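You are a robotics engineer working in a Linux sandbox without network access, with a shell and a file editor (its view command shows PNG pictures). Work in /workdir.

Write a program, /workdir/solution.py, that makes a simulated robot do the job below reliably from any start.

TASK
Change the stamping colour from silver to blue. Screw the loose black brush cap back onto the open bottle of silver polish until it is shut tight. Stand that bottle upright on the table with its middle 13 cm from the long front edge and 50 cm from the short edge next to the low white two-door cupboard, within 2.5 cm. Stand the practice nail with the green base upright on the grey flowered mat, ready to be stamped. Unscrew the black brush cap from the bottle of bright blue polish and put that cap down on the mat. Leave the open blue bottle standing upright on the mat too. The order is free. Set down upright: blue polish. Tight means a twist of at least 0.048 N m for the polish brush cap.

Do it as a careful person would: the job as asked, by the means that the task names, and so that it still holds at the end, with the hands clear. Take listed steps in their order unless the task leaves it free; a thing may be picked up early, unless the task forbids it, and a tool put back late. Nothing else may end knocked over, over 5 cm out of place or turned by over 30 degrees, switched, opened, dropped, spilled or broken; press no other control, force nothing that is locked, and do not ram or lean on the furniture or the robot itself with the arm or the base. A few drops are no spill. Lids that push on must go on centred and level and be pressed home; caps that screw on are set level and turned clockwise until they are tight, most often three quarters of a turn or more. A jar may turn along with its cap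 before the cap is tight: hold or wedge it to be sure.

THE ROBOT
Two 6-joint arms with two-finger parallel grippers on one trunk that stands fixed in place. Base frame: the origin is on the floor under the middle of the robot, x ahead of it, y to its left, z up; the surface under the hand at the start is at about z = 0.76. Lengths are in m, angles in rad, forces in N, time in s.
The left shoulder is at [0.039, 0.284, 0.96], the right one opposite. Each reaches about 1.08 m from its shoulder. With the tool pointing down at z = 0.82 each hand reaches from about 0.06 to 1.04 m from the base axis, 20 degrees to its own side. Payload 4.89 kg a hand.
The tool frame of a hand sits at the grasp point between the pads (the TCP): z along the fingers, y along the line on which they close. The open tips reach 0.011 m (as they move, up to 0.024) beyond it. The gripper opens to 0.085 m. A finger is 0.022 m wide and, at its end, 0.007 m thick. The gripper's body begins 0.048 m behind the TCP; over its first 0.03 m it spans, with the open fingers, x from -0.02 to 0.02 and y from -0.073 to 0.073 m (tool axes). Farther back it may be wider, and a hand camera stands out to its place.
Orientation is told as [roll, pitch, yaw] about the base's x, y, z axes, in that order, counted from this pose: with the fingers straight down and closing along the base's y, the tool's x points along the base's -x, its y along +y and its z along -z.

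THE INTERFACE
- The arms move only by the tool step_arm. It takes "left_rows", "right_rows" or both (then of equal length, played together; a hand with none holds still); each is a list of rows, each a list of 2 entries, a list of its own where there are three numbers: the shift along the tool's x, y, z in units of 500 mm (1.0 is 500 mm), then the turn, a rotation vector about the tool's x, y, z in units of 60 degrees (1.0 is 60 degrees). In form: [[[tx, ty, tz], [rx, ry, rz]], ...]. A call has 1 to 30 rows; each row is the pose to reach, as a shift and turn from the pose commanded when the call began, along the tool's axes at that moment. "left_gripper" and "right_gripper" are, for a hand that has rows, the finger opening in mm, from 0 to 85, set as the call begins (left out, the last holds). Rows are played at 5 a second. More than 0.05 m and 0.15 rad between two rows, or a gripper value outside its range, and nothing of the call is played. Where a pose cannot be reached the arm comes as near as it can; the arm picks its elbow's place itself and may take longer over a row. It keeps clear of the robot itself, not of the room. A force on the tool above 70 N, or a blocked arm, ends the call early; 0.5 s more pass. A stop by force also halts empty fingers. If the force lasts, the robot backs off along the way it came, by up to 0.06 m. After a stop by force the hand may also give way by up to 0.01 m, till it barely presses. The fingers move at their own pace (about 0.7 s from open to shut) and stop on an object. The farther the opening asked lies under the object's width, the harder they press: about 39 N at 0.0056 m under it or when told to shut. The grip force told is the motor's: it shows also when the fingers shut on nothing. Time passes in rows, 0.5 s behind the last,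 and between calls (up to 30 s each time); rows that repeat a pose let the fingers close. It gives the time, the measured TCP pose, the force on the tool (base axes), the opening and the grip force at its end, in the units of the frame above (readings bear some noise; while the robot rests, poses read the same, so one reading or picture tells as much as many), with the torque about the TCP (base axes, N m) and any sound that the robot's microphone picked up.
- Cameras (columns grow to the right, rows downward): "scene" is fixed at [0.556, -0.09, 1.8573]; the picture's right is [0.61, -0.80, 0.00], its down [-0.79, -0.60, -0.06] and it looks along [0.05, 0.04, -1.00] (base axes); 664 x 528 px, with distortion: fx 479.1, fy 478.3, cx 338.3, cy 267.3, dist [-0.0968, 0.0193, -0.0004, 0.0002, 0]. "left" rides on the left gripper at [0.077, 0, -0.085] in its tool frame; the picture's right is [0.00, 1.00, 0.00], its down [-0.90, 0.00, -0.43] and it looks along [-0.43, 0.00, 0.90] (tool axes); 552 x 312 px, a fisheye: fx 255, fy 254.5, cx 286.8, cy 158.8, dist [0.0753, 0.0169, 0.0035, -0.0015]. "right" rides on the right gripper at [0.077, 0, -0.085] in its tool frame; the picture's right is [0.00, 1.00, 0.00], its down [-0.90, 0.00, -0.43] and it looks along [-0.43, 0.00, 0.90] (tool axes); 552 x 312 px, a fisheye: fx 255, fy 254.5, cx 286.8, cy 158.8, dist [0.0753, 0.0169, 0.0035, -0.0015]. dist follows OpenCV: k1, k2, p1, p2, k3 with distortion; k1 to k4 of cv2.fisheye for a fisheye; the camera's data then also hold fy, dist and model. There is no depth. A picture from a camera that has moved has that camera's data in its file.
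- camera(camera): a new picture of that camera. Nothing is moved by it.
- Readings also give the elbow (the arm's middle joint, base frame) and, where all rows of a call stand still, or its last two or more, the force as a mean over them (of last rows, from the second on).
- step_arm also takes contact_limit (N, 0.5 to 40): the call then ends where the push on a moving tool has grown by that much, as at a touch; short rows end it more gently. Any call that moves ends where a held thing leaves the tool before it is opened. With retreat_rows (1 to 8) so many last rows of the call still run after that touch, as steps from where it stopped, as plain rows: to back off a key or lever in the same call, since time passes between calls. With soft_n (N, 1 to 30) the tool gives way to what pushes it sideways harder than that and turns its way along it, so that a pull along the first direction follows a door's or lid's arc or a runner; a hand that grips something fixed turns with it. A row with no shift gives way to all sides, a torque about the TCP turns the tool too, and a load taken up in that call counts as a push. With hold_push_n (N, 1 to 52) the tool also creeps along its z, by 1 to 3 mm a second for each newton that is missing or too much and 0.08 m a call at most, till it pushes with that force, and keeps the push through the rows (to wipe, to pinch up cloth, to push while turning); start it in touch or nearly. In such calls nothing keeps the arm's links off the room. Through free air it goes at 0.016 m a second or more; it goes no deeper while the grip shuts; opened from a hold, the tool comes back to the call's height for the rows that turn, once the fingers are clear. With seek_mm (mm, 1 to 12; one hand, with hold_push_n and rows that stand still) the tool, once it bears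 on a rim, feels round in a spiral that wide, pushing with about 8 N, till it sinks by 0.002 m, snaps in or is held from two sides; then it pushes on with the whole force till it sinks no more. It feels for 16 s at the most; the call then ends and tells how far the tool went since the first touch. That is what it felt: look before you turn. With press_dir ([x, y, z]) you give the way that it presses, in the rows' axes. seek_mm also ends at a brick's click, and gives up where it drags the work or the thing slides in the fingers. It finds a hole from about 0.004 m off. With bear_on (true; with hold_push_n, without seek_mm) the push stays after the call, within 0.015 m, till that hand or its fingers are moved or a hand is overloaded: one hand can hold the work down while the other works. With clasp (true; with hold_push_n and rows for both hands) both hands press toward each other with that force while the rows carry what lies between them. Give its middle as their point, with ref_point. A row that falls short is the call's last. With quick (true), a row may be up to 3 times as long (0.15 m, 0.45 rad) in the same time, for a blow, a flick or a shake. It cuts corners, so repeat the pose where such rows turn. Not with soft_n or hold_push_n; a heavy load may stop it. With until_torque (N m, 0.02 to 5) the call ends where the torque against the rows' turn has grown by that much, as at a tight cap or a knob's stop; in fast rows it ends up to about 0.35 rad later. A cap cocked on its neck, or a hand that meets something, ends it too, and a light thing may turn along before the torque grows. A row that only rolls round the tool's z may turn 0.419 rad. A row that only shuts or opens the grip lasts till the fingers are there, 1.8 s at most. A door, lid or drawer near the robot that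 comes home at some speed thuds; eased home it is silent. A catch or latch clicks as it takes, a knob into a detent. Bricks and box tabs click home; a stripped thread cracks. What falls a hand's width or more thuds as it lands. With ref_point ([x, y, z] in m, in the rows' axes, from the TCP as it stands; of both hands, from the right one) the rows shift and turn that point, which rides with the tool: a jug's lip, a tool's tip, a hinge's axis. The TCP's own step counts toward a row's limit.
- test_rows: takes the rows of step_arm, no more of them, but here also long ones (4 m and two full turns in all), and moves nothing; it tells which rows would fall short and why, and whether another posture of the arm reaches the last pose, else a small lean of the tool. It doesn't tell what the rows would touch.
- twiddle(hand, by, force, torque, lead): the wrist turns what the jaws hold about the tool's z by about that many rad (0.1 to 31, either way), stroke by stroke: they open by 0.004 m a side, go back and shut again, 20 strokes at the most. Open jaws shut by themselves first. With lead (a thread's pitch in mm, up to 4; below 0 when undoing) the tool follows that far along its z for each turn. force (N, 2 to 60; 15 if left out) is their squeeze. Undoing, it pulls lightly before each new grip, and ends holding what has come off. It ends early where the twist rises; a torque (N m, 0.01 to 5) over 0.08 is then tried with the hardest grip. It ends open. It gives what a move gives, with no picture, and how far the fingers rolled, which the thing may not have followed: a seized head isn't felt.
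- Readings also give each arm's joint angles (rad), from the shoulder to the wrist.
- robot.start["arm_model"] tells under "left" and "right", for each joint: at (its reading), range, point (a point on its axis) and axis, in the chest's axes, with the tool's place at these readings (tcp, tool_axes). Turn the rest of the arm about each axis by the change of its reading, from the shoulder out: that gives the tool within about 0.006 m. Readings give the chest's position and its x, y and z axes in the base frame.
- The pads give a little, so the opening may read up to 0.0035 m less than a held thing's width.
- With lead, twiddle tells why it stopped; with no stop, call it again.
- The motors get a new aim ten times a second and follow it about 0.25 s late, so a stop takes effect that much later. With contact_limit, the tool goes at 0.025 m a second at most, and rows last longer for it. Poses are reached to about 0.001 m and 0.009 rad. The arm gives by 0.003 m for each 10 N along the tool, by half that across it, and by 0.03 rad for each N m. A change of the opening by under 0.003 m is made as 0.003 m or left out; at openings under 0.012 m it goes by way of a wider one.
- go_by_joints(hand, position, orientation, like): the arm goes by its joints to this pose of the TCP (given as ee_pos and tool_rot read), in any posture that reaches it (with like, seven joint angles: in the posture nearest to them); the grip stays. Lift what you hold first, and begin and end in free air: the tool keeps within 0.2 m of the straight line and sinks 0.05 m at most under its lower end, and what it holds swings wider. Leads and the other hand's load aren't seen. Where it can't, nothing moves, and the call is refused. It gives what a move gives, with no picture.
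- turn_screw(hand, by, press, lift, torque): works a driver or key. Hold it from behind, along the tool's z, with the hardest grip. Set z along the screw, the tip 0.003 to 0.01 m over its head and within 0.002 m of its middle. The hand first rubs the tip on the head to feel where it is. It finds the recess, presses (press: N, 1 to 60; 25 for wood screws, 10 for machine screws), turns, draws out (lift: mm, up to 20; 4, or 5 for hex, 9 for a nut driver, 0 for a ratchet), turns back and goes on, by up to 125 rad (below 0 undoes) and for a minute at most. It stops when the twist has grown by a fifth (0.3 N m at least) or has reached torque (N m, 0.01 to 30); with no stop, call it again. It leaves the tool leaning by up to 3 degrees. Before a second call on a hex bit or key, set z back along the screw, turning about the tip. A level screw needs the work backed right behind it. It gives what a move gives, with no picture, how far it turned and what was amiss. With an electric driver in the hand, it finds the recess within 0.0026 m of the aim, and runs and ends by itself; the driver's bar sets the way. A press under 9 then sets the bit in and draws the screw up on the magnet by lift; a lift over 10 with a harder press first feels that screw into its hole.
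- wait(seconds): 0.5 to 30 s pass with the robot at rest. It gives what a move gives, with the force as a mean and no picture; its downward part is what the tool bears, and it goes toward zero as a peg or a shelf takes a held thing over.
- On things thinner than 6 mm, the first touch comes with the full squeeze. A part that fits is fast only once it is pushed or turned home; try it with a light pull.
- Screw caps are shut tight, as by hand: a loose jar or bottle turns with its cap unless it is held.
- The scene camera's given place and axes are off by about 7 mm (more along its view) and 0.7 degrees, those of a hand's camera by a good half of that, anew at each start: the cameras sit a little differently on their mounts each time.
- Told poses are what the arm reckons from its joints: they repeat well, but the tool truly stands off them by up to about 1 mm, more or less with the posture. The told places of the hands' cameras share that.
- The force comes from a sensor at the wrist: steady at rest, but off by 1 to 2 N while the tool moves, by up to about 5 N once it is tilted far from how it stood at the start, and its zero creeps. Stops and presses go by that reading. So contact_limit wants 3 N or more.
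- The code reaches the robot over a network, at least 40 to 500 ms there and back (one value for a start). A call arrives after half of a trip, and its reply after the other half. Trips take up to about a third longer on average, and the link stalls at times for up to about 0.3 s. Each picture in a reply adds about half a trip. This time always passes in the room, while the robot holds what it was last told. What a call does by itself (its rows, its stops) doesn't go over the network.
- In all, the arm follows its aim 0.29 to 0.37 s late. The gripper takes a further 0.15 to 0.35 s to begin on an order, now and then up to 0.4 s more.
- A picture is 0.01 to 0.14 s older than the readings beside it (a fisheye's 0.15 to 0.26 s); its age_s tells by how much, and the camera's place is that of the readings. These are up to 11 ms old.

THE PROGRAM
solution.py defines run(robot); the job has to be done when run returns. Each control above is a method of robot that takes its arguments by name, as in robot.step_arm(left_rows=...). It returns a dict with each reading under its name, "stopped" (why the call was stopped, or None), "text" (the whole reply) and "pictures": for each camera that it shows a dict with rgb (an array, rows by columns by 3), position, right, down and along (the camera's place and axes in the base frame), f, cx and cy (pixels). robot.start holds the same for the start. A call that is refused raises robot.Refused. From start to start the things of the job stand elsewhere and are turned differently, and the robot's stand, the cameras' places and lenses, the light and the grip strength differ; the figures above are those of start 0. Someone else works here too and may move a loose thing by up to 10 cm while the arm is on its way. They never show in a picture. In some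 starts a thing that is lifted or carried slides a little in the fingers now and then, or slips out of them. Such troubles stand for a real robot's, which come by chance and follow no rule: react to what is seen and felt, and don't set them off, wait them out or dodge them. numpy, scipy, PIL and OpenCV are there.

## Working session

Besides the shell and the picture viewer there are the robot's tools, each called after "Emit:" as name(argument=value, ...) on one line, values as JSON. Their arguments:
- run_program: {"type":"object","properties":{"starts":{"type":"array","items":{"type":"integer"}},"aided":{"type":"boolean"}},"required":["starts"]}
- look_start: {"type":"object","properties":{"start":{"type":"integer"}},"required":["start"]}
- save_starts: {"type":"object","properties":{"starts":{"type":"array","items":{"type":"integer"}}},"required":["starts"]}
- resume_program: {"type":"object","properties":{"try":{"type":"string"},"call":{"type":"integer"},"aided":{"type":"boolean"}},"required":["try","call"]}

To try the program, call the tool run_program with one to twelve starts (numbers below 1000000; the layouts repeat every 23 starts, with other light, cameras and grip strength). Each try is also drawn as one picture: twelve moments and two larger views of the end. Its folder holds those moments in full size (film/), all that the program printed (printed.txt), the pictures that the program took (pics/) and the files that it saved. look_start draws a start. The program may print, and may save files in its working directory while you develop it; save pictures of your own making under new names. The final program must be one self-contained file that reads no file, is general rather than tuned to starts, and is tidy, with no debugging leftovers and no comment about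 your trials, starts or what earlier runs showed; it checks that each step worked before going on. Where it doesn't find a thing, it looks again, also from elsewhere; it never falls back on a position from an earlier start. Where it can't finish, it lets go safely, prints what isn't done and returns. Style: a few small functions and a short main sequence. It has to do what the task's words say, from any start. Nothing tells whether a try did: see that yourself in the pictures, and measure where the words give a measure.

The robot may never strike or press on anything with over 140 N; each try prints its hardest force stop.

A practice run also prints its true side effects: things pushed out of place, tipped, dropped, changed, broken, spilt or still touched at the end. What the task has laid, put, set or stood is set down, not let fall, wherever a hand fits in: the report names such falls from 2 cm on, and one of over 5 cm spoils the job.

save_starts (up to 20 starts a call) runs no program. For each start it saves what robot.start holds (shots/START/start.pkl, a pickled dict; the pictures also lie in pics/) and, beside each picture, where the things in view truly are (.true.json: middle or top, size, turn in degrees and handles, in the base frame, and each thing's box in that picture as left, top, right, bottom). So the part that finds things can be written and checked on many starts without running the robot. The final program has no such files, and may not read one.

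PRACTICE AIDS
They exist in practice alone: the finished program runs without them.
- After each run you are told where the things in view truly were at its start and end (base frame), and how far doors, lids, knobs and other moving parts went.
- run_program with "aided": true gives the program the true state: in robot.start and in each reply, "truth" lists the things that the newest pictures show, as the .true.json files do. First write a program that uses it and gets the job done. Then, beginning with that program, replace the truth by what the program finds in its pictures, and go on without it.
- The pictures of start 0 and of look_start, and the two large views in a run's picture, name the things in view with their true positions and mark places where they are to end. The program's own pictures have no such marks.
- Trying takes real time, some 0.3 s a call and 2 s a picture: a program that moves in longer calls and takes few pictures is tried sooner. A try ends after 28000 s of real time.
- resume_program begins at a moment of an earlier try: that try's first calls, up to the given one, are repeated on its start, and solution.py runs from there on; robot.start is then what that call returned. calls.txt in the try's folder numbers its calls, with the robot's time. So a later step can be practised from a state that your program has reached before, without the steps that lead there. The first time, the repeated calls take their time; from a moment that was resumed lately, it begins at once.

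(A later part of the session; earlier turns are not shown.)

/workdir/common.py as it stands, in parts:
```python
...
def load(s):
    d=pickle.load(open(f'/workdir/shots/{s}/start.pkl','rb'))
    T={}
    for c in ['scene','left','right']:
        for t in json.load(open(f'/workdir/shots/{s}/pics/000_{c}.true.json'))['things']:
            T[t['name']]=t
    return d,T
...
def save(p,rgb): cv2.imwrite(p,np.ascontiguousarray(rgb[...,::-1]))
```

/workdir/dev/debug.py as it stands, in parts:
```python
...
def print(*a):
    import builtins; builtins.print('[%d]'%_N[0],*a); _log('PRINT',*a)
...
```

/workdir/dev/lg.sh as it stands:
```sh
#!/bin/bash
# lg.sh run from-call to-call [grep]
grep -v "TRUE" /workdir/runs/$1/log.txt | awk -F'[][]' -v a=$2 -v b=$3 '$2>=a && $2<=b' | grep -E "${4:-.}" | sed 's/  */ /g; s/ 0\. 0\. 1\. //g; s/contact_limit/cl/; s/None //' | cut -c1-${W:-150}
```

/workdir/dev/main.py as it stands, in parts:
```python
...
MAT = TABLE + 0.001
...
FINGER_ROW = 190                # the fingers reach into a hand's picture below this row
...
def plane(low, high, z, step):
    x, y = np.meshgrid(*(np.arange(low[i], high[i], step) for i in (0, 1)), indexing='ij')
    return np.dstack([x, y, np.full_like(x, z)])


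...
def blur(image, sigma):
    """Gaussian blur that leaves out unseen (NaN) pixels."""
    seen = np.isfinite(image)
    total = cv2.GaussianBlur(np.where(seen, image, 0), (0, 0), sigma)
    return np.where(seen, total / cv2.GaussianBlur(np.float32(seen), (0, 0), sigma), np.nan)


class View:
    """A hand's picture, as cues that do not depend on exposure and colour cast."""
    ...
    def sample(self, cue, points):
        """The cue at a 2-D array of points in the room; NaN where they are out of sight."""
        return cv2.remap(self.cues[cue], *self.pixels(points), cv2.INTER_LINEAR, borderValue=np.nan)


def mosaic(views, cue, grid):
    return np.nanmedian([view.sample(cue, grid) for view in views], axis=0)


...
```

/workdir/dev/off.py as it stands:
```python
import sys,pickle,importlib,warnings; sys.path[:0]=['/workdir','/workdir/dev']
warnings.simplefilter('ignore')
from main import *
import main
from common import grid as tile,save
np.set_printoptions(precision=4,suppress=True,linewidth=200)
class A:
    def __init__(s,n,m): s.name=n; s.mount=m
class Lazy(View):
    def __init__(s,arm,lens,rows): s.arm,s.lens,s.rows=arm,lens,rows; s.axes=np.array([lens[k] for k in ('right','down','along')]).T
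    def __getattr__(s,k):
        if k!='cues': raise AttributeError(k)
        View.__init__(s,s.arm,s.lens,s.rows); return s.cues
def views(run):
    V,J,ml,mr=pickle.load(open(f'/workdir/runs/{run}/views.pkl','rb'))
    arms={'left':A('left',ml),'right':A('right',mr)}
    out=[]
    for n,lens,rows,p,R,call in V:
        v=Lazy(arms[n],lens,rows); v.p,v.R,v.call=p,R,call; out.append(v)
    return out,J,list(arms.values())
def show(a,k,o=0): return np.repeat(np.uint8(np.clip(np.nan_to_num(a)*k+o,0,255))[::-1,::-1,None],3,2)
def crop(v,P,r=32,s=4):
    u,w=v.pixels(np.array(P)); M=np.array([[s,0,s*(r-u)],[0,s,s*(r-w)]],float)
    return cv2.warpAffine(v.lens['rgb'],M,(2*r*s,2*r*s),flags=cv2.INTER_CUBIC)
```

Emit:
run_program(starts=[0,2,3,5,7,8], aided=true)

```text
start 0: the program ran to its end; ended at 728 s after 395 calls; force stops 0; side effects: none; picture: runs/018_start0/film.png
truly, at the start (base frame, m): silver stamping polish middle [0.531, -0.203, 0.783], turned -151.0 degrees; table front strip top [0.605, -0.05, 0.76], turned -90.0 degrees; practice nail on the green stand middle [0.915, 0.208, 0.777], turned -90.0 degrees; flowered work mat middle [0.898, -0.05, 0.761], turned -90.0 degrees; blue stamping polish middle [0.65, -0.2, 0.783], turned -90.0 degrees; polish brush cap middle [0.65, -0.2, 0.798], turned -90.0 degrees; polish brush cap middle [0.815, -0.365, 0.798], turned -101.0 degrees; polish brush cap middle [0.875, -0.31, 0.798], turned -87.0 degrees; polish brush cap middle [0.82, -0.43, 0.798], turned -59.0 degrees; white stamping polish middle [0.815, -0.365, 0.783], turned -101.0 degrees; polish brush cap middle [0.885, -0.37, 0.798], turned -73.0 degrees; black stamping polish middle [0.875, -0.31, 0.783], turned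 -87.0 degrees; gel polish bottle middle [0.82, -0.43, 0.783], turned -59.0 degrees; practice nail on the pink stand middle [0.8, 0.205, 0.777], turned -86.0 degrees; practice nail on the white stand middle [0.79, 0.12, 0.778], turned -95.0 degrees; practice nail on the yellow stand middle [0.805, 0.265, 0.777], turned -68.0 degrees
truly, at the end (base frame, m): silver stamping polish middle [0.612, 0.204, 0.783], turned 174.0 degrees; table front strip top [0.605, -0.05, 0.76], turned -90.0 degrees; practice nail on the green stand middle [0.909, 0.056, 0.778], turned -84.0 degrees; flowered work mat middle [0.897, -0.048, 0.761], turned -90.0 degrees; blue stamping polish middle [0.83, -0.188, 0.785], turned -70.0 degrees; sticky roll middle [0.69, 0.399, 0.783], turned to -0.0 degrees (shut 0.0, open 360.0); lint roller middle [0.69, 0.45, 0.783], turned -90.0 degrees; polish brush cap middle [0.612, 0.204, 0.798], turned -13.0 degrees; polish brush cap middle [0.815, -0.365, 0.798], turned -101.0 degrees; polish brush cap middle [0.82, -0.43, 0.798], turned -59.0 degrees; white stamping polish middle [0.815, -0.365, 0.783], turned -101.0 degrees; gel polish bottle middle [0.82, -0.43, 0.783], turned -59.0 degrees; clean-up brush middle [0.814, 0.373, 0.764], turned 3.0 degrees; practice nail on the yellow stand middle [0.805, 0.265, 0.777], turned -68.0 degrees; dotting tool middle [0.812, 0.33, 0.764], turned -4.0 degrees; polish brush cap middle [0.885, -0.37, 0.798], turned -73.0 degrees
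truly, parts that move: sticky roll turns from 0 (shut) to 360 (open) degrees: -0 at the start, -0 to -0 on the way, -0 at the end; jelly stamper head slides from 0 (shut) to 4 (open) mm: -0 at the start, -0 to -0 on the way, -0 at the end; dispenser lid turns from 0 (shut) to 125 (open) degrees: 0 at the start, 0 to 0 on the way, 0 at the end; dryer fan turns from 0 (shut) to 360 (open) degrees: 0 at the start, 0 to 0 on the way, 0 at the end
[51] shut_silver: the silver bottle has slipped from the fingers
[108] shut_silver: the silver bottle is not where it was expected
[395] Done.

start 2: the program ran to its end; ended at 697 s after 337 calls; force stops 0; side effects: none; picture: runs/018_start2/film.png
truly, at the start (base frame, m): silver stamping polish middle [0.671, 0.042, 0.783], turned -18.0 degrees; table front strip top [0.655, -0.1, 0.76], turned -90.0 degrees; practice nail on the green stand middle [0.965, 0.158, 0.777], turned -90.0 degrees; flowered work mat middle [0.948, -0.1, 0.761], turned -90.0 degrees; blue stamping polish middle [0.7, -0.25, 0.783], turned -90.0 degrees; sticky roll middle [0.74, 0.349, 0.783], turned to -0.0 degrees (shut 0.0, open 360.0); polish brush cap middle [0.7, -0.25, 0.798], turned -90.0 degrees; lint roller middle [0.74, 0.4, 0.783], turned -90.0 degrees; polish brush cap middle [0.865, -0.415, 0.798], turned -101.0 degrees; polish brush cap middle [0.87, -0.48, 0.798], turned -59.0 degrees; practice nail on the yellow stand middle [0.855, 0.215, 0.777], turned -68.0 degrees; practice nail on the pink stand middle [0.85, 0.155, 0.777], turned -86.0 degrees; dotting tool middle [0.862, 0.28, 0.764], turned -4.0 degrees; clean-up brush middle [0.864, 0.323, 0.764], turned 3.0 degrees; white stamping polish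 middle [0.865, -0.415, 0.783], turned -101.0 degrees; polish brush cap middle [0.925, -0.36, 0.798], turned -87.0 degrees
truly, at the end (base frame, m): silver stamping polish middle [0.655, 0.152, 0.783], turned 3.0 degrees; table front strip top [0.655, -0.1, 0.76], turned -90.0 degrees; practice nail on the green stand middle [0.861, -0.052, 0.778], turned -102.0 degrees; flowered work mat middle [0.951, -0.105, 0.761], turned -90.0 degrees; blue stamping polish middle [0.881, -0.247, 0.785], turned 8.0 degrees; lint roller middle [0.74, 0.4, 0.783], turned -90.0 degrees; sticky roll middle [0.74, 0.349, 0.783], turned to -0.0 degrees (shut 0.0, open 360.0); polish brush cap middle [0.655, 0.152, 0.798], turned -16.0 degrees; polish brush cap middle [0.865, -0.415, 0.798], turned -101.0 degrees; polish brush cap middle [0.87, -0.48, 0.798], turned -59.0 degrees; white stamping polish middle [0.865, -0.415, 0.783], turned -101.0 degrees
truly, parts that move: sticky roll turns from 0 (shut) to 360 (open) degrees: -0 at the start, -0 to -0 on the way, -0 at the end; jelly stamper head slides from 0 (shut) to 4 (open) mm: -0 at the start, -0 to -0 on the way, -0 at the end; dispenser lid turns from 0 (shut) to 125 (open) degrees: 0 at the start, 0 to 0 on the way, 0 at the end; dryer fan turns from 0 (shut) to 360 (open) degrees: 0 at the start, 0 to 0 on the way, 0 at the end
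[337] Done.

start 3: the program ran to its end; ended at 1176 s after 557 calls; force stops 0; side effects: none; picture: runs/018_start3/film.png
truly, at the start (base frame, m): silver stamping polish middle [0.572, 0.232, 0.783], turned -7.0 degrees; table front strip top [0.605, 0.0, 0.76], turned -90.0 degrees; practice nail on the green stand middle [0.913, 0.247, 0.777], turned 20.0 degrees; flowered work mat middle [0.898, 0.0, 0.761], turned -90.0 degrees; blue stamping polish middle [0.65, -0.15, 0.783], turned -90.0 degrees; polish brush cap middle [0.65, -0.15, 0.798], turned -90.0 degrees; sticky roll middle [0.69, 0.449, 0.783], turned to -0.0 degrees (shut 0.0, open 360.0); lint roller middle [0.69, 0.5, 0.783], turned -90.0 degrees; practice nail on the pink stand middle [0.8, 0.255, 0.777], turned -86.0 degrees; practice nail on the yellow stand middle [0.805, 0.315, 0.777], turned -68.0 degrees; practice nail on the white stand middle [0.79, 0.17, 0.778], turned -95.0 degrees; polish brush cap middle [0.815, -0.315, 0.798], turned -101.0 degrees; dotting tool middle [0.812, 0.38, 0.764], turned -4.0 degrees; practice nail on the grey stand middle [0.783, 0.115, 0.778], turned -78.0 degrees; clean-up brush middle [0.815, 0.423, 0.764], turned 3.0 degrees; practice nail on the black stand middle [0.85, 0.175, 0.778], turned -104.0 degrees
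truly, at the end (base frame, m): silver stamping polish middle [0.608, 0.253, 0.783], turned 108.0 degrees; table front strip top [0.605, 0.0, 0.76], turned -90.0 degrees; practice nail on the green stand middle [0.857, 0.11, 0.778], turned -34.0 degrees; flowered work mat middle [0.898, 0.0, 0.761], turned -90.0 degrees; blue stamping polish middle [0.828, -0.139, 0.785], turned -51.0 degrees; polish brush cap middle [0.608, 0.253, 0.798], turned 16.0 degrees; sticky roll middle [0.69, 0.449, 0.783], turned to -0.0 degrees (shut 0.0, open 360.0); lint roller middle [0.69, 0.5, 0.783], turned -90.0 degrees; polish brush cap middle [0.82, -0.38, 0.798], turned -59.0 degrees; polish brush cap middle [0.815, -0.315, 0.798], turned -101.0 degrees; gel polish bottle middle [0.82, -0.38, 0.783], turned -59.0 degrees; practice nail on the yellow stand middle [0.805, 0.315, 0.777], turned -68.0 degrees; white stamping polish middle [0.815, -0.315, 0.783], turned -101.0 degrees; clean-up brush middle [0.815, 0.423, 0.764], turned 3.0 degrees; dotting tool middle [0.812, 0.38, 0.764], turned -4.0 degrees; practice nail on the pink stand middle [0.8, 0.255, 0.777], turned -86.0 degrees
truly, parts that move: sticky roll turns from 0 (shut) to 360 (open) degrees: -0 at the start, -0 to -0 on the way, -0 at the end; jelly stamper head slides from 0 (shut) to 4 (open) mm: -0 at the start, -0 to -0 on the way, -0 at the end; dispenser lid turns from 0 (shut) to 125 (open) degrees: 0 at the start, 0 to 0 on the way, 0 at the end; dryer fan turns from 0 (shut) to 360 (open) degrees: 0 at the start, 0 to 0 on the way, 0 at the end
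[147] shut_silver: the brush is not seen under the cap
[195] shut_silver: the brush is not seen under the cap
[418] open_blue: the cap does not come off
[557] Done.

start 5: the program ran to its end; ended at 714 s after 348 calls; force stops 0; side effects: none; picture: runs/018_start5/film.png
truly, at the start (base frame, m): silver stamping polish middle [0.564, -0.139, 0.783], turned 8.0 degrees; table front strip top [0.655, -0.05, 0.76], turned -90.0 degrees; practice nail on the green stand middle [0.965, 0.198, 0.777], turned -100.0 degrees; flowered work mat middle [0.948, -0.05, 0.761], turned -90.0 degrees; blue stamping polish middle [0.7, -0.2, 0.783], turned -90.0 degrees; sticky roll middle [0.74, 0.399, 0.783], turned to -0.0 degrees (shut 0.0, open 360.0); polish brush cap middle [0.7, -0.2, 0.798], turned -90.0 degrees; practice nail on the yellow stand middle [0.855, 0.265, 0.777], turned -68.0 degrees; practice nail on the pink stand middle [0.85, 0.205, 0.777], turned -86.0 degrees; lint roller middle [0.74, 0.451, 0.783], turned -90.0 degrees; practice nail on the white stand middle [0.84, 0.12, 0.778], turned -95.0 degrees; dotting tool middle [0.862, 0.331, 0.764], turned -4.0 degrees; clean-up brush middle [0.864, 0.373, 0.764], turned 3.0 degrees; practice nail on the grey stand middle [0.833, 0.065, 0.778], turned -78.0 degrees; practice nail on the purple stand middle [0.922, 0.268, 0.777], turned -98.0 degrees; practice nail on the black stand middle [0.9, 0.125, 0.778], turned -104.0 degrees
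truly, at the end (base frame, m): silver stamping polish middle [0.657, 0.201, 0.783], turned -20.0 degrees; table front strip top [0.655, -0.05, 0.76], turned -90.0 degrees; practice nail on the green stand middle [0.855, -0.002, 0.778], turned -107.0 degrees; flowered work mat middle [0.948, -0.05, 0.761], turned -90.0 degrees; blue stamping polish middle [0.876, -0.199, 0.785], turned -68.0 degrees; polish brush cap middle [0.657, 0.201, 0.798], turned -3.0 degrees; sticky roll middle [0.74, 0.399, 0.783], turned to -0.0 degrees (shut 0.0, open 360.0); lint roller middle [0.74, 0.451, 0.783], turned -90.0 degrees; polish brush cap middle [0.865, -0.365, 0.798], turned -101.0 degrees; polish brush cap middle [0.87, -0.43, 0.798], turned -59.0 degrees
truly, parts that move: sticky roll turns from 0 (shut) to 360 (open) degrees: -0 at the start, -0 to -0 on the way, -0 at the end; jelly stamper head slides from 0 (shut) to 4 (open) mm: -0 at the start, -0 to -0 on the way, -0 at the end; dispenser lid turns from 0 (shut) to 125 (open) degrees: 0 at the start, 0 to 0 on the way, 0 at the end; dryer power key slides from 0 (shut) to 2 (open) mm: -0 at the start, -0 to -0 on the way, -0 at the end; dryer fan turns from 0 (shut) to 360 (open) degrees: 0 at the start, 0 to 0 on the way, 0 at the end
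[158] place_silver: the silver bottle has slipped from the fingers
[348] Done.

start 7: the program ran to its end; ended at 1069 s after 561 calls; force stops 0; side effects: none; picture: runs/018_start7/film.png
truly, at the start (base frame, m): silver stamping polish middle [0.543, -0.195, 0.783], turned -120.0 degrees; table front strip top [0.555, 0.0, 0.76], turned -90.0 degrees; practice nail on the green stand middle [0.872, 0.277, 0.777], turned 104.0 degrees; flowered work mat middle [0.848, 0.0, 0.761], turned -90.0 degrees; blue stamping polish middle [0.6, -0.15, 0.783], turned -90.0 degrees; polish brush cap middle [0.6, -0.15, 0.798], turned -90.0 degrees; polish brush cap middle [0.765, -0.315, 0.798], turned -101.0 degrees; polish brush cap middle [0.77, -0.38, 0.798], turned -59.0 degrees; white stamping polish middle [0.765, -0.315, 0.783], turned -101.0 degrees; gel polish bottle middle [0.77, -0.38, 0.783], turned -59.0 degrees; practice nail on the grey stand middle [0.733, 0.115, 0.778], turned -78.0 degrees; practice nail on the white stand middle [0.74, 0.17, 0.778], turned -95.0 degrees; polish brush cap middle [0.825, -0.26, 0.798], turned -87.0 degrees; polish brush cap middle [0.835, -0.32, 0.798], turned -73.0 degrees; practice nail on the pink stand middle [0.75, 0.255, 0.777], turned -86.0 degrees; black stamping polish middle [0.825, -0.26, 0.783], turned -87.0 degrees
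truly, at the end (base frame, m): silver stamping polish middle [0.557, 0.253, 0.783], turned 163.0 degrees; table front strip top [0.555, 0.0, 0.76], turned -90.0 degrees; practice nail on the green stand middle [0.862, 0.107, 0.778], turned 101.0 degrees; flowered work mat middle [0.848, 0.0, 0.761], turned -90.0 degrees; blue stamping polish middle [0.777, -0.147, 0.785], turned -88.0 degrees; polish brush cap middle [0.557, 0.253, 0.798], turned -4.0 degrees; sticky roll middle [0.64, 0.449, 0.783], turned to -0.0 degrees (shut 0.0, open 360.0); lint roller middle [0.64, 0.501, 0.783], turned -90.0 degrees; polish brush cap middle [0.77, -0.38, 0.798], turned -59.0 degrees; polish brush cap middle [0.765, -0.315, 0.798], turned -101.0 degrees; gel polish bottle middle [0.77, -0.38, 0.783], turned -59.0 degrees; practice nail on the yellow stand middle [0.755, 0.315, 0.777], turned -68.0 degrees; white stamping polish middle [0.765, -0.315, 0.783], turned -101.0 degrees; clean-up brush middle [0.764, 0.423, 0.764], turned 3.0 degrees; dotting tool middle [0.762, 0.381, 0.764], turned -4.0 degrees; practice nail on the pink stand middle [0.75, 0.255, 0.777], turned -86.0 degrees
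truly, parts that move: sticky roll turns from 0 (shut) to 360 (open) degrees: -0 at the start, -0 to -0 on the way, -0 at the end; jelly stamper head slides from 0 (shut) to 4 (open) mm: -0 at the start, -0 to -0 on the way, -0 at the end; dispenser lid turns from 0 (shut) to 125 (open) degrees: 0 at the start, 0 to 0 on the way, 0 at the end; dryer fan turns from 0 (shut) to 360 (open) degrees: 0 at the start, 0 to 0 on the way, 0 at the end; dryer power key slides from 0 (shut) to 2 (open) mm: -0 at the start, -0 to -0 on the way, -0 at the end
[164] shut_silver: the brush is not seen under the cap
[230] shut_silver: the brush is not seen under the cap
[278] shut_silver: the brush is not seen under the cap
[561] Done.

start 8: the program ran to its end; ended at 85 s after 49 calls; force stops 0; side effects: none; picture: runs/018_start8/film.png
truly, at the start (base frame, m): silver stamping polish middle [0.542, 0.045, 0.783], turned -61.0 degrees; table front strip top [0.605, -0.1, 0.76], turned -90.0 degrees; practice nail on the green stand middle [0.934, 0.152, 0.777], turned 45.0 degrees; flowered work mat middle [0.898, -0.1, 0.761], turned -90.0 degrees; blue stamping polish middle [0.65, -0.25, 0.783], turned -90.0 degrees; polish brush cap middle [0.65, -0.25, 0.798], turned -90.0 degrees; polish brush cap middle [0.815, -0.415, 0.798], turned -101.0 degrees; polish brush cap middle [0.875, -0.36, 0.798], turned -87.0 degrees; sticky roll middle [0.69, 0.349, 0.783], turned to -0.0 degrees (shut 0.0, open 360.0); polish brush cap middle [0.82, -0.48, 0.798], turned -59.0 degrees; white stamping polish middle [0.815, -0.415, 0.783], turned -101.0 degrees; polish brush cap middle [0.885, -0.42, 0.798], turned -73.0 degrees; black stamping polish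 middle [0.875, -0.36, 0.783], turned -87.0 degrees; practice nail on the pink stand middle [0.8, 0.155, 0.777], turned -86.0 degrees; gel polish bottle middle [0.82, -0.48, 0.783], turned -59.0 degrees; lint roller middle [0.69, 0.4, 0.783], turned -90.0 degrees
truly, at the end (base frame, m): silver stamping polish middle [0.542, 0.045, 0.783], turned -61.0 degrees; table front strip top [0.605, -0.1, 0.76], turned -90.0 degrees; practice nail on the green stand middle [0.934, 0.152, 0.777], turned 45.0 degrees; flowered work mat middle [0.898, -0.1, 0.761], turned -90.0 degrees; blue stamping polish middle [0.65, -0.25, 0.783], turned -90.0 degrees; lint roller middle [0.69, 0.4, 0.783], turned -90.0 degrees; polish brush cap middle [0.65, -0.25, 0.798], turned -90.0 degrees; sticky roll middle [0.69, 0.349, 0.783], turned to -0.0 degrees (shut 0.0, open 360.0); polish brush cap middle [0.815, -0.415, 0.798], turned -101.0 degrees; polish brush cap middle [0.82, -0.48, 0.798], turned -59.0 degrees; white stamping polish middle [0.815, -0.415, 0.783], turned -101.0 degrees; gel polish bottle middle [0.82, -0.48, 0.783], turned -59.0 degrees; clean-up brush middle [0.814, 0.323, 0.764], turned 3.0 degrees; polish brush cap middle [0.875, -0.36, 0.798], turned -87.0 degrees; dotting tool middle [0.812, 0.28, 0.764], turned -4.0 degrees; polish brush cap middle [0.885, -0.42, 0.798], turned -73.0 degrees
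truly, parts that move: sticky roll turns from 0 (shut) to 360 (open) degrees: -0 at the start, -0 to -0 on the way, -0 at the end; jelly stamper head slides from 0 (shut) to 4 (open) mm: -0 at the start, -0 to -0 on the way, -0 at the end
[24] survey: the mat is not seen
[48] survey: the mat is not seen
[49] Not done: screwing the cap onto the silver bottle; standing the silver bottle in its place; unscrewing the blue cap; laying the blue cap on the mat; standing the blue bottle on the mat; standing the green nail on the mat
```

```bash
cd /workdir && for s in 3 7; do echo == $s; grep -E "search loose|brush_score|PRINT|>> (turn|lay|pick)|refine .*shape" runs/018_start$s/log.txt | head -32 | sed 's/  */ /g' | cut -c1-110; done; cat > /tmp/b.py <<'E'
import sys; sys.path.insert(0,'/workdir/dev')
from off import *
V,J,arms=views('018_start8'); V=V[:11]
for a in arms: a.mount=np.zeros(6)
g=plane((0.4,-0.7),(1.25,0.7),MAT,0.003)
c=blur(mosaic(V,'cool',g),1.5); d=mosaic(V,'dark',g)
print(np.nanpercentile(c[135:195,140:260],(5,25,50,75,95)))
save('/workdir/view/a.png',np.vstack([np.hstack([show(c,1000,128),show(d,-150,200)]),np.hstack([cv2.resize(V[i].lens['rgb'],(467,264)) for i in (3,8)])]))
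E
python /tmp/b.py
```

```text
== 3
[39] search loose cap v0 n17 0.610 [ 0.8765 -0.0201] az 27 2nd 0.489 [0.8 0.42]
[77] >> pick_cap right
[84] search loose cap v30 n3 0.615 [ 0.8767 -0.021 ] az 22 2nd 0.257 [ 0.89 -0.01]
[84] brush_score -> -0.019
[84] brush_score -> -0.006
[84] >> turn_cap -158.290
[89] >> lay_cap right 130
[104] search loose cap v34 n3 0.766 [0.696 0.0013] az 130 2nd 0.013 [ 0.71 -0. ]
[104] brush_score -> 0.034
[104] brush_score -> -0.020
[104] >> turn_cap 130.127
[110] >> lay_cap left -130
[125] search loose cap v38 n3 0.741 [ 0.6576 -0.0192] az 47 2nd 0.130 [ 0.65 -0.03]
[125] brush_score -> 0.022
[125] brush_score -> -0.030
[147] PRINT shut_silver: the brush is not seen under the cap
[152] >> lay_cap right 0
[165] >> pick_cap right
[172] search loose cap v51 n3 0.770 [0.6985 0.0498] az -0 2nd 0.252 [0.69 0.05]
[172] brush_score -> 0.042
[172] brush_score -> -0.045
[195] PRINT shut_silver: the brush is not seen under the cap
[200] >> lay_cap right 0
[213] >> pick_cap right
[220] search loose cap v64 n3 0.773 [0.6972 0.0502] az -1 2nd 0.255 [0.71 0.05]
[220] brush_score -> 0.020
[220] brush_score -> -0.039
[418] PRINT open_blue: the cap does not come off
[492] >> lay_cap left -20
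[507] search loose cap v112 n3 0.686 [ 0.8221 -0.0531] az 162 2nd 0.223 [ 0.81 -0.05]
[507] brush_score -> -0.019
[507] brush_score -> 0.029
== 7
[37] search loose cap v0 n17 0.536 [ 0.8264 -0.0198] az 28 2nd 0.475 [0.79 0.18]
[80] >> pick_cap right
[87] search loose cap v33 n3 0.615 [ 0.8281 -0.0213] az 24 2nd 0.149 [0.81 0.01]
[87] brush_score -> 0.101
[87] brush_score -> -0.007
[164] PRINT shut_silver: the brush is not seen under the cap
[169] >> lay_cap right 0
[200] >> pick_cap right
[207] search loose cap v80 n3 0.775 [0.6482 0.0391] az -1 2nd 0.125 [0.64 0.04]
[207] brush_score -> 0.041
[207] brush_score -> -0.025
[230] PRINT shut_silver: the brush is not seen under the cap
[235] >> lay_cap right 0
[248] >> pick_cap right
[255] search loose cap v93 n3 0.772 [0.6486 0.0501] az -1 2nd -0.014 [0.66 0.05]
[255] brush_score -> 0.054
[255] brush_score -> -0.029
[278] PRINT shut_silver: the brush is not seen under the cap
[283] >> lay_cap right 0
[296] >> pick_cap right
[303] search loose cap v106 n3 0.774 [0.6479 0.0494] az -1 2nd 0.016 [0.64 0.05]
[303] brush_score -> 0.041
[303] brush_score -> -0.029
[494] >> lay_cap left -20
[509] search loose cap v138 n3 0.690 [ 0.7691 -0.0626] az 160 2nd 0.252 [ 0.76 -0.06]
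[509] brush_score -> -0.087
[509] brush_score -> 0.006
[561] PRINT Done.
[0.0006 0.0207 0.0365 0.0552 0.0898]
```

View /workdir/view/a.png

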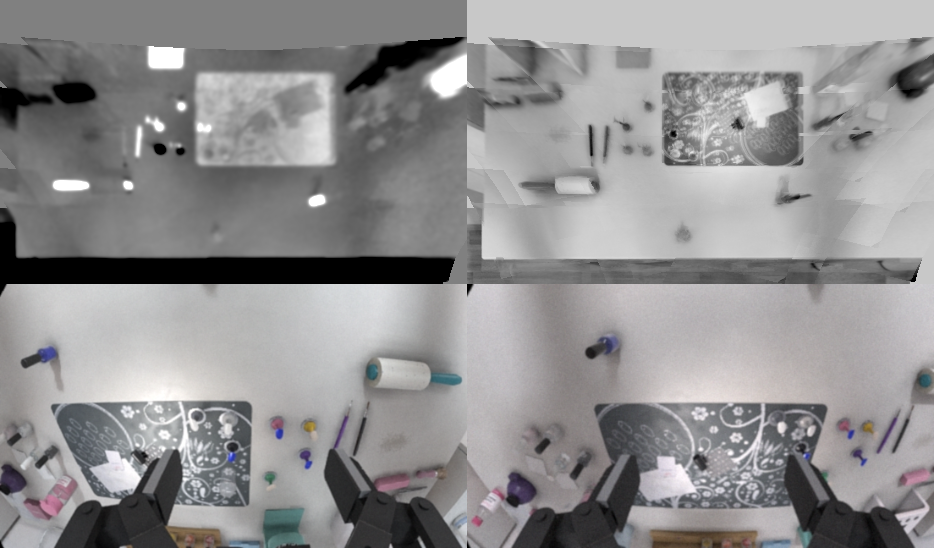

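```bash
cd /workdir && ls shots | wc -l; cat > /tmp/b.py <<'E'
import sys,os; sys.path.insert(0,'/workdir/dev')
from off import *
from common import load
o=[]
for s in sorted(map(int,os.listdir('shots'))):
    d,T=load(s); M=np.array(T['flowered work mat']['centre'] if 'centre' in T['flowered work mat'] else T['flowered work mat']['middle'])
    for n in ('left','right'):
        v=View(A(n,np.zeros(6)),d['pictures'][n],FINGER_ROW)
        mat=plane(M[:2]-[0.135,0.2],M[:2]+[0.0,0.2],MAT,0.002); tab=plane(M[:2]-[0.2,0.1],M[:2]+[-0.16,0.2],MAT,0.002); fl=plane(M[:2]-[0.55,0.4],M[:2]+[-0.45,0.4],MAT,0.004)
        b=v.sample('blue',plane(M[:2]+[-0.27,-0.17],M[:2]+[-0.22,-0.13],0.785,0.001))
        o.append([s,np.nanmedian(v.sample('cool',mat)),np.nanmedian(v.sample('cool',tab)),np.nanmedian(v.sample('dark',mat)),np.nanmedian(v.sample('dark',tab)),np.nanpercentile(v.sample('cool',fl),30),np.nanpercentile(b,92)])
o=np.array(o); print('matcool tabcool matdark tabdark floor blue'); print(np.nanpercentile(o[:,1:],(0,5,25,50,75,95,100),axis=0).round(3)); print(o[o[:,0]==8].round(3))
ims=[]
for r,calls in (('018_start3',(147,195)),('018_start7',(164,230,278))):
    V,J,arms=views(r)
    for c in calls:
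        W=[v for v in V if v.call<=c and v.rows is None][-3:]
        ims+=[v.lens['rgb'][:260,130:450] for v in W if v.arm.name=='left'][-2:]
save('/workdir/view/a.png',tile(ims,5))
E
python /tmp/b.py; W=150 dev/lg.sh 018_start3 138 147; W=150 dev/lg.sh 018_start7 100 164 | head -50
```

```text
23
matcool tabcool matdark tabdark floor blue
[[ 0.053 -0.05   0.338 -0.115 -0.391  0.145]
 [ 0.057 -0.037  0.422 -0.089 -0.384  0.249]
 [ 0.076 -0.021  0.462 -0.069 -0.378  0.317]
 [ 0.088 -0.007  0.522 -0.036 -0.372  0.464]
 [ 0.096 -0.002  0.575 -0.    -0.358  0.603]
 [ 0.107  0.012  0.687  0.038 -0.345  0.664]
 [ 0.124  0.021  0.796  0.064 -0.326  0.682]]
[[ 8.       nan -0.028    nan -0.054 -0.383  0.521]
 [ 8.     0.057 -0.037  0.516 -0.032 -0.348  0.255]]
[138] play left (cl) [ 0.5726 -0.0087 0.7833] yaw 70 F [-1.5 2. 4.5] Tz 0.150 w 60.3/0 
[139] play left 23.500 {} [ 0.5726 -0.0087 0.7832] yaw 70 F [-1.8 2.2 4.5] Tz 0.180 w 26.4/17 
[139] >> insert_cap right silver bottle
[141] refine (v43) ((dark 0.150 ((0.021 0.002 0.000) (0.021 0.002 0.000) (0.023 0.002 0.000)))) -> (0.651 [ 0.5678 -0.0191 0.8701 -0.0382 0.0153 -0.99
[142] refine (v44) ((dark 0.050 ((0.047 0.004 0.000) (0.047 0.004 0.000) (0.047 0.004 0.000)))) -> (0.176 [ 0.5686 -0.0197 0.7568])
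[142] refine (v43) ((dark 0.050 ((0.047 0.004 0.000) (0.047 0.004 0.000) (0.047 0.004 0.000)))) -> (0.892 [ 0.5683 -0.0194 0.7604])
[144] refine (v45) ((dark 0.150 ((0.021 0.002 0.000) (0.021 0.002 0.000) (0.023 0.002 0.000)))) -> (0.304 [ 0.5752 -0.0226 0.8602 -0.3555 0.192 -0.914
[145] refine (v46) ((dark 0.050 ((0.047 0.004 0.000) (0.047 0.004 0.000) (0.047 0.004 0.000)))) -> (0.736 [ 0.5697 -0.0175 0.7633])
[145] refine (v45) ((dark 0.050 ((0.047 0.004 0.000) (0.047 0.004 0.000) (0.047 0.004 0.000)))) -> (0.847 [ 0.569 -0.0172 0.7631])
[147] refine (v47) ((dark 0.150 ((0.021 0.002 0.000) (0.021 0.002 0.000) (0.023 0.002 0.000)))) -> (0.269 [ 0.5614 -0.0132 0.8623 0.1556 -0.085 -0.984
[147] PRINT shut_silver: the brush is not seen under the cap
[147] >> make_safe 
[100] play left (cl) [ 0.5648 -0.0109 0.7832] yaw 70 F [ 1.7 -1.3 2.2] Tz -0.190 w 60.4/0 
[101] play left 23.500 {} [ 0.5648 -0.0109 0.7831] yaw 70 F [ 1.5 -1.3 2.4] Tz -0.160 w 27.6/20 
[101] >> insert_cap right silver bottle
[103] refine (v38) ((dark 0.150 ((0.021 0.002 0.000) (0.021 0.002 0.000) (0.023 0.002 0.000)))) -> (0.592 [ 0.5602 -0.0212 0.8631 0.0168 -0.009 -0.999
[104] refine (v39) ((dark 0.050 ((0.047 0.004 0.000) (0.047 0.004 0.000) (0.047 0.004 0.000)))) -> (0.068 [ 0.5609 -0.0215 0.7589])
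[104] refine (v38) ((dark 0.050 ((0.047 0.004 0.000) (0.047 0.004 0.000) (0.047 0.004 0.000)))) -> (0.884 [ 0.5602 -0.021 0.7598])
[106] refine (v40) ((dark 0.150 ((0.021 0.002 0.000) (0.021 0.002 0.000) (0.023 0.002 0.000)))) -> (0.496 [ 0.5595 -0.0207 0.8684 0.0076 -0.0063 -1. ]
[107] refine (v41) ((dark 0.050 ((0.047 0.004 0.000) (0.047 0.004 0.000) (0.047 0.004 0.000)))) -> (0.376 [ 0.5613 -0.0208 0.7585])
[107] refine (v40) ((dark 0.050 ((0.047 0.004 0.000) (0.047 0.004 0.000) (0.047 0.004 0.000)))) -> (0.883 [ 0.5605 -0.0206 0.7604])
[109] refine (v42) ((dark 0.150 ((0.021 0.002 0.000) (0.021 0.002 0.000) (0.023 0.002 0.000)))) -> (0.330 [ 0.557 -0.0186 0.8632 0.1082 -0.0519 -0.992
[110] refine (v43) ((dark 0.050 ((0.047 0.004 0.000) (0.047 0.004 0.000) (0.047 0.004 0.000)))) -> (0.087 [ 0.561 -0.0213 0.7572])
[110] refine (v42) ((dark 0.050 ((0.047 0.004 0.000) (0.047 0.004 0.000) (0.047 0.004 0.000)))) -> (0.857 [ 0.5601 -0.021 0.7599])
[112] refine (v44) ((dark 0.150 ((0.021 0.002 0.000) (0.021 0.002 0.000) (0.023 0.002 0.000)))) -> (0.401 [ 0.5624 -0.0219 0.8649 -0.0373 0.0154 -0.99
[113] refine (v45) ((dark 0.050 ((0.047 0.004 0.000) (0.047 0.004 0.000) (0.047 0.004 0.000)))) -> (0.714 [ 0.5613 -0.0208 0.7595])
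[113] refine (v44) ((dark 0.050 ((0.047 0.004 0.000) (0.047 0.004 0.000) (0.047 0.004 0.000)))) -> (0.845 [ 0.56 -0.0203 0.7604])
[113] aim_brush -> [ 0.5624 -0.0219 0.8649]
[114] play right (cl) [ 0.5796 -0.0314 0.8279] yaw -28 F [ 6.2 2.6 -0.5] Tz 0.730 w 15.6/26 TOUCH
[117] refine (v46) ((dark 0.150 ((0.021 0.002 0.000) (0.021 0.002 0.000) (0.023 0.002 0.000)))) -> (0.597 [ 0.5585 -0.0203 0.8703 0.0618 -0.0333 -0.99
[118] refine (v47) ((dark 0.050 ((0.047 0.004 0.000) (0.047 0.004 0.000) (0.047 0.004 0.000)))) -> (0.446 [ 0.5607 -0.0218 0.7565])
[118] refine (v46) ((dark 0.050 ((0.047 0.004 0.000) (0.047 0.004 0.000) (0.047 0.004 0.000)))) -> (0.890 [ 0.5602 -0.0217 0.7606])
[120] refine (v48) ((dark 0.150 ((0.021 0.002 0.000) (0.021 0.002 0.000) (0.023 0.002 0.000)))) -> (0.404 [ 0.5578 -0.0205 0.8645 0.0846 -0.0436 -0.99
[121] refine (v49) ((dark 0.050 ((0.047 0.004 0.000) (0.047 0.004 0.000) (0.047 0.004 0.000)))) -> (0.426 [ 0.561 -0.0213 0.7566])
[121] refine (v48) ((dark 0.050 ((0.047 0.004 0.000) (0.047 0.004 0.000) (0.047 0.004 0.000)))) -> (0.852 [ 0.5602 -0.021 0.7615])
[123] refine (v50) ((dark 0.150 ((0.021 0.002 0.000) (0.021 0.002 0.000) (0.023 0.002 0.000)))) -> (0.670 [ 0.5512 -0.0159 0.8688 0.3266 -0.1711 -0.92
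[124] refine (v51) ((dark 0.050 ((0.047 0.004 0.000) (0.047 0.004 0.000) (0.047 0.004 0.000)))) -> (0.771 [ 0.5607 -0.0219 0.7599])
[124] refine (v50) ((dark 0.050 ((0.047 0.004 0.000) (0.047 0.004 0.000) (0.047 0.004 0.000)))) -> (0.847 [ 0.5601 -0.0217 0.7604])
[126] refine (v52) ((dark 0.150 ((0.021 0.002 0.000) (0.021 0.002 0.000) (0.023 0.002 0.000)))) -> (0.550 [ 0.5649 -0.0242 0.8686 -0.058 0.0288 -0.997
[127] refine (v53) ((dark 0.050 ((0.047 0.004 0.000) (0.047 0.004 0.000) (0.047 0.004 0.000)))) -> (0.919 [ 0.5609 -0.0216 0.7616])
[127] refine (v52) ((dark 0.050 ((0.047 0.004 0.000) (0.047 0.004 0.000) (0.047 0.004 0.000)))) -> (0.853 [ 0.5597 -0.0212 0.7605])
[127] aim_brush -> [ 0.5649 -0.0242 0.8686]
[128] play right (cl) [ 0.5848 -0.0354 0.8313] yaw -28 F [8.1 3.4 1.7] Tz 1.040 w 15.6/26 TOUCH
[131] refine (v54) ((dark 0.150 ((0.021 0.002 0.000) (0.021 0.002 0.000) (0.023 0.002 0.000)))) -> (0.600 [ 0.5583 -0.02 0.8687 0.0826 -0.0421 -0.9957
[132] refine (v55) ((dark 0.050 ((0.047 0.004 0.000) (0.047 0.004 0.000) (0.047 0.004 0.000)))) -> (0.644 [ 0.5606 -0.022 0.7565])
[132] refine (v54) ((dark 0.050 ((0.047 0.004 0.000) (0.047 0.004 0.000) (0.047 0.004 0.000)))) -> (0.888 [ 0.5599 -0.0218 0.7601])
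[134] refine (v56) ((dark 0.150 ((0.021 0.002 0.000) (0.021 0.002 0.000) (0.023 0.002 0.000)))) -> (0.394 [ 0.5581 -0.0209 0.866 0.053 -0.0356 -0.998 
[135] refine (v57) ((dark 0.050 ((0.047 0.004 0.000) (0.047 0.004 0.000) (0.047 0.004 0.000)))) -> (0.729 [ 0.5608 -0.0218 0.7587])
[135] refine (v56) ((dark 0.050 ((0.047 0.004 0.000) (0.047 0.004 0.000) (0.047 0.004 0.000)))) -> (0.856 [ 0.5597 -0.0214 0.7603])
[137] refine (v58) ((dark 0.150 ((0.021 0.002 0.000) (0.021 0.002 0.000) (0.023 0.002 0.000)))) -> (0.664 [ 0.5512 -0.0166 0.869 0.3209 -0.1627 -0.933
[138] refine (v59) ((dark 0.050 ((0.047 0.004 0.000) (0.047 0.004 0.000) (0.047 0.004 0.000)))) -> (0.760 [ 0.5608 -0.0217 0.7594])
[138] refine (v58) ((dark 0.050 ((0.047 0.004 0.000) (0.047 0.004 0.000) (0.047 0.004 0.000)))) -> (0.825 [ 0.56 -0.0214 0.7608])
[140] refine (v60) ((dark 0.150 ((0.021 0.002 0.000) (0.021 0.002 0.000) (0.023 0.002 0.000)))) -> (0.575 [ 0.5639 -0.0241 0.8689 -0.0592 0.0299 -0.99
[141] refine (v61) ((dark 0.050 ((0.047 0.004 0.000) (0.047 0.004 0.000) (0.047 0.004 0.000)))) -> (0.918 [ 0.5608 -0.0216 0.7614])
[141] refine (v60) ((dark 0.050 ((0.047 0.004 0.000) (0.047 0.004 0.000) (0.047 0.004 0.000)))) -> (0.858 [ 0.5596 -0.0212 0.7605])
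[141] aim_brush -> [ 0.5639 -0.0241 0.8689]
[143] play right (cl) [ 0.5846 -0.0343 0.8324] yaw -28 F [7.9 3.9 1.1] Tz 1.100 w 15.6/26 TOUCH
[146] refine (v62) ((dark 0.150 ((0.021 0.002 0.000) (0.021 0.002 0.000) (0.023 0.002 0.000)))) -> (0.638 [ 0.5589 -0.0193 0.8704 0.0593 -0.0286 -0.99
[147] refine (v63) ((dark 0.050 ((0.047 0.004 0.000) (0.047 0.004 0.000) (0.047 0.004 0.000)))) -> (0.710 [ 0.5608 -0.0216 0.7565])
[147] refine (v62) ((dark 0.050 ((0.047 0.004 0.000) (0.047 0.004 0.000) (0.047 0.004 0.000)))) -> (0.888 [ 0.5601 -0.0214 0.7605])
[149] refine (v64) ((dark 0.150 ((0.021 0.002 0.000) (0.021 0.002 0.000) (0.023 0.002 0.000)))) -> (0.407 [ 0.5609 -0.022 0.8628 -0.0169 0.0055 -0.999
[150] refine (v65) ((dark 0.050 ((0.047 0.004 0.000) (0.047 0.004 0.000) (0.047 0.004 0.000)))) -> (0.527 [ 0.5608 -0.0218 0.7565])
```

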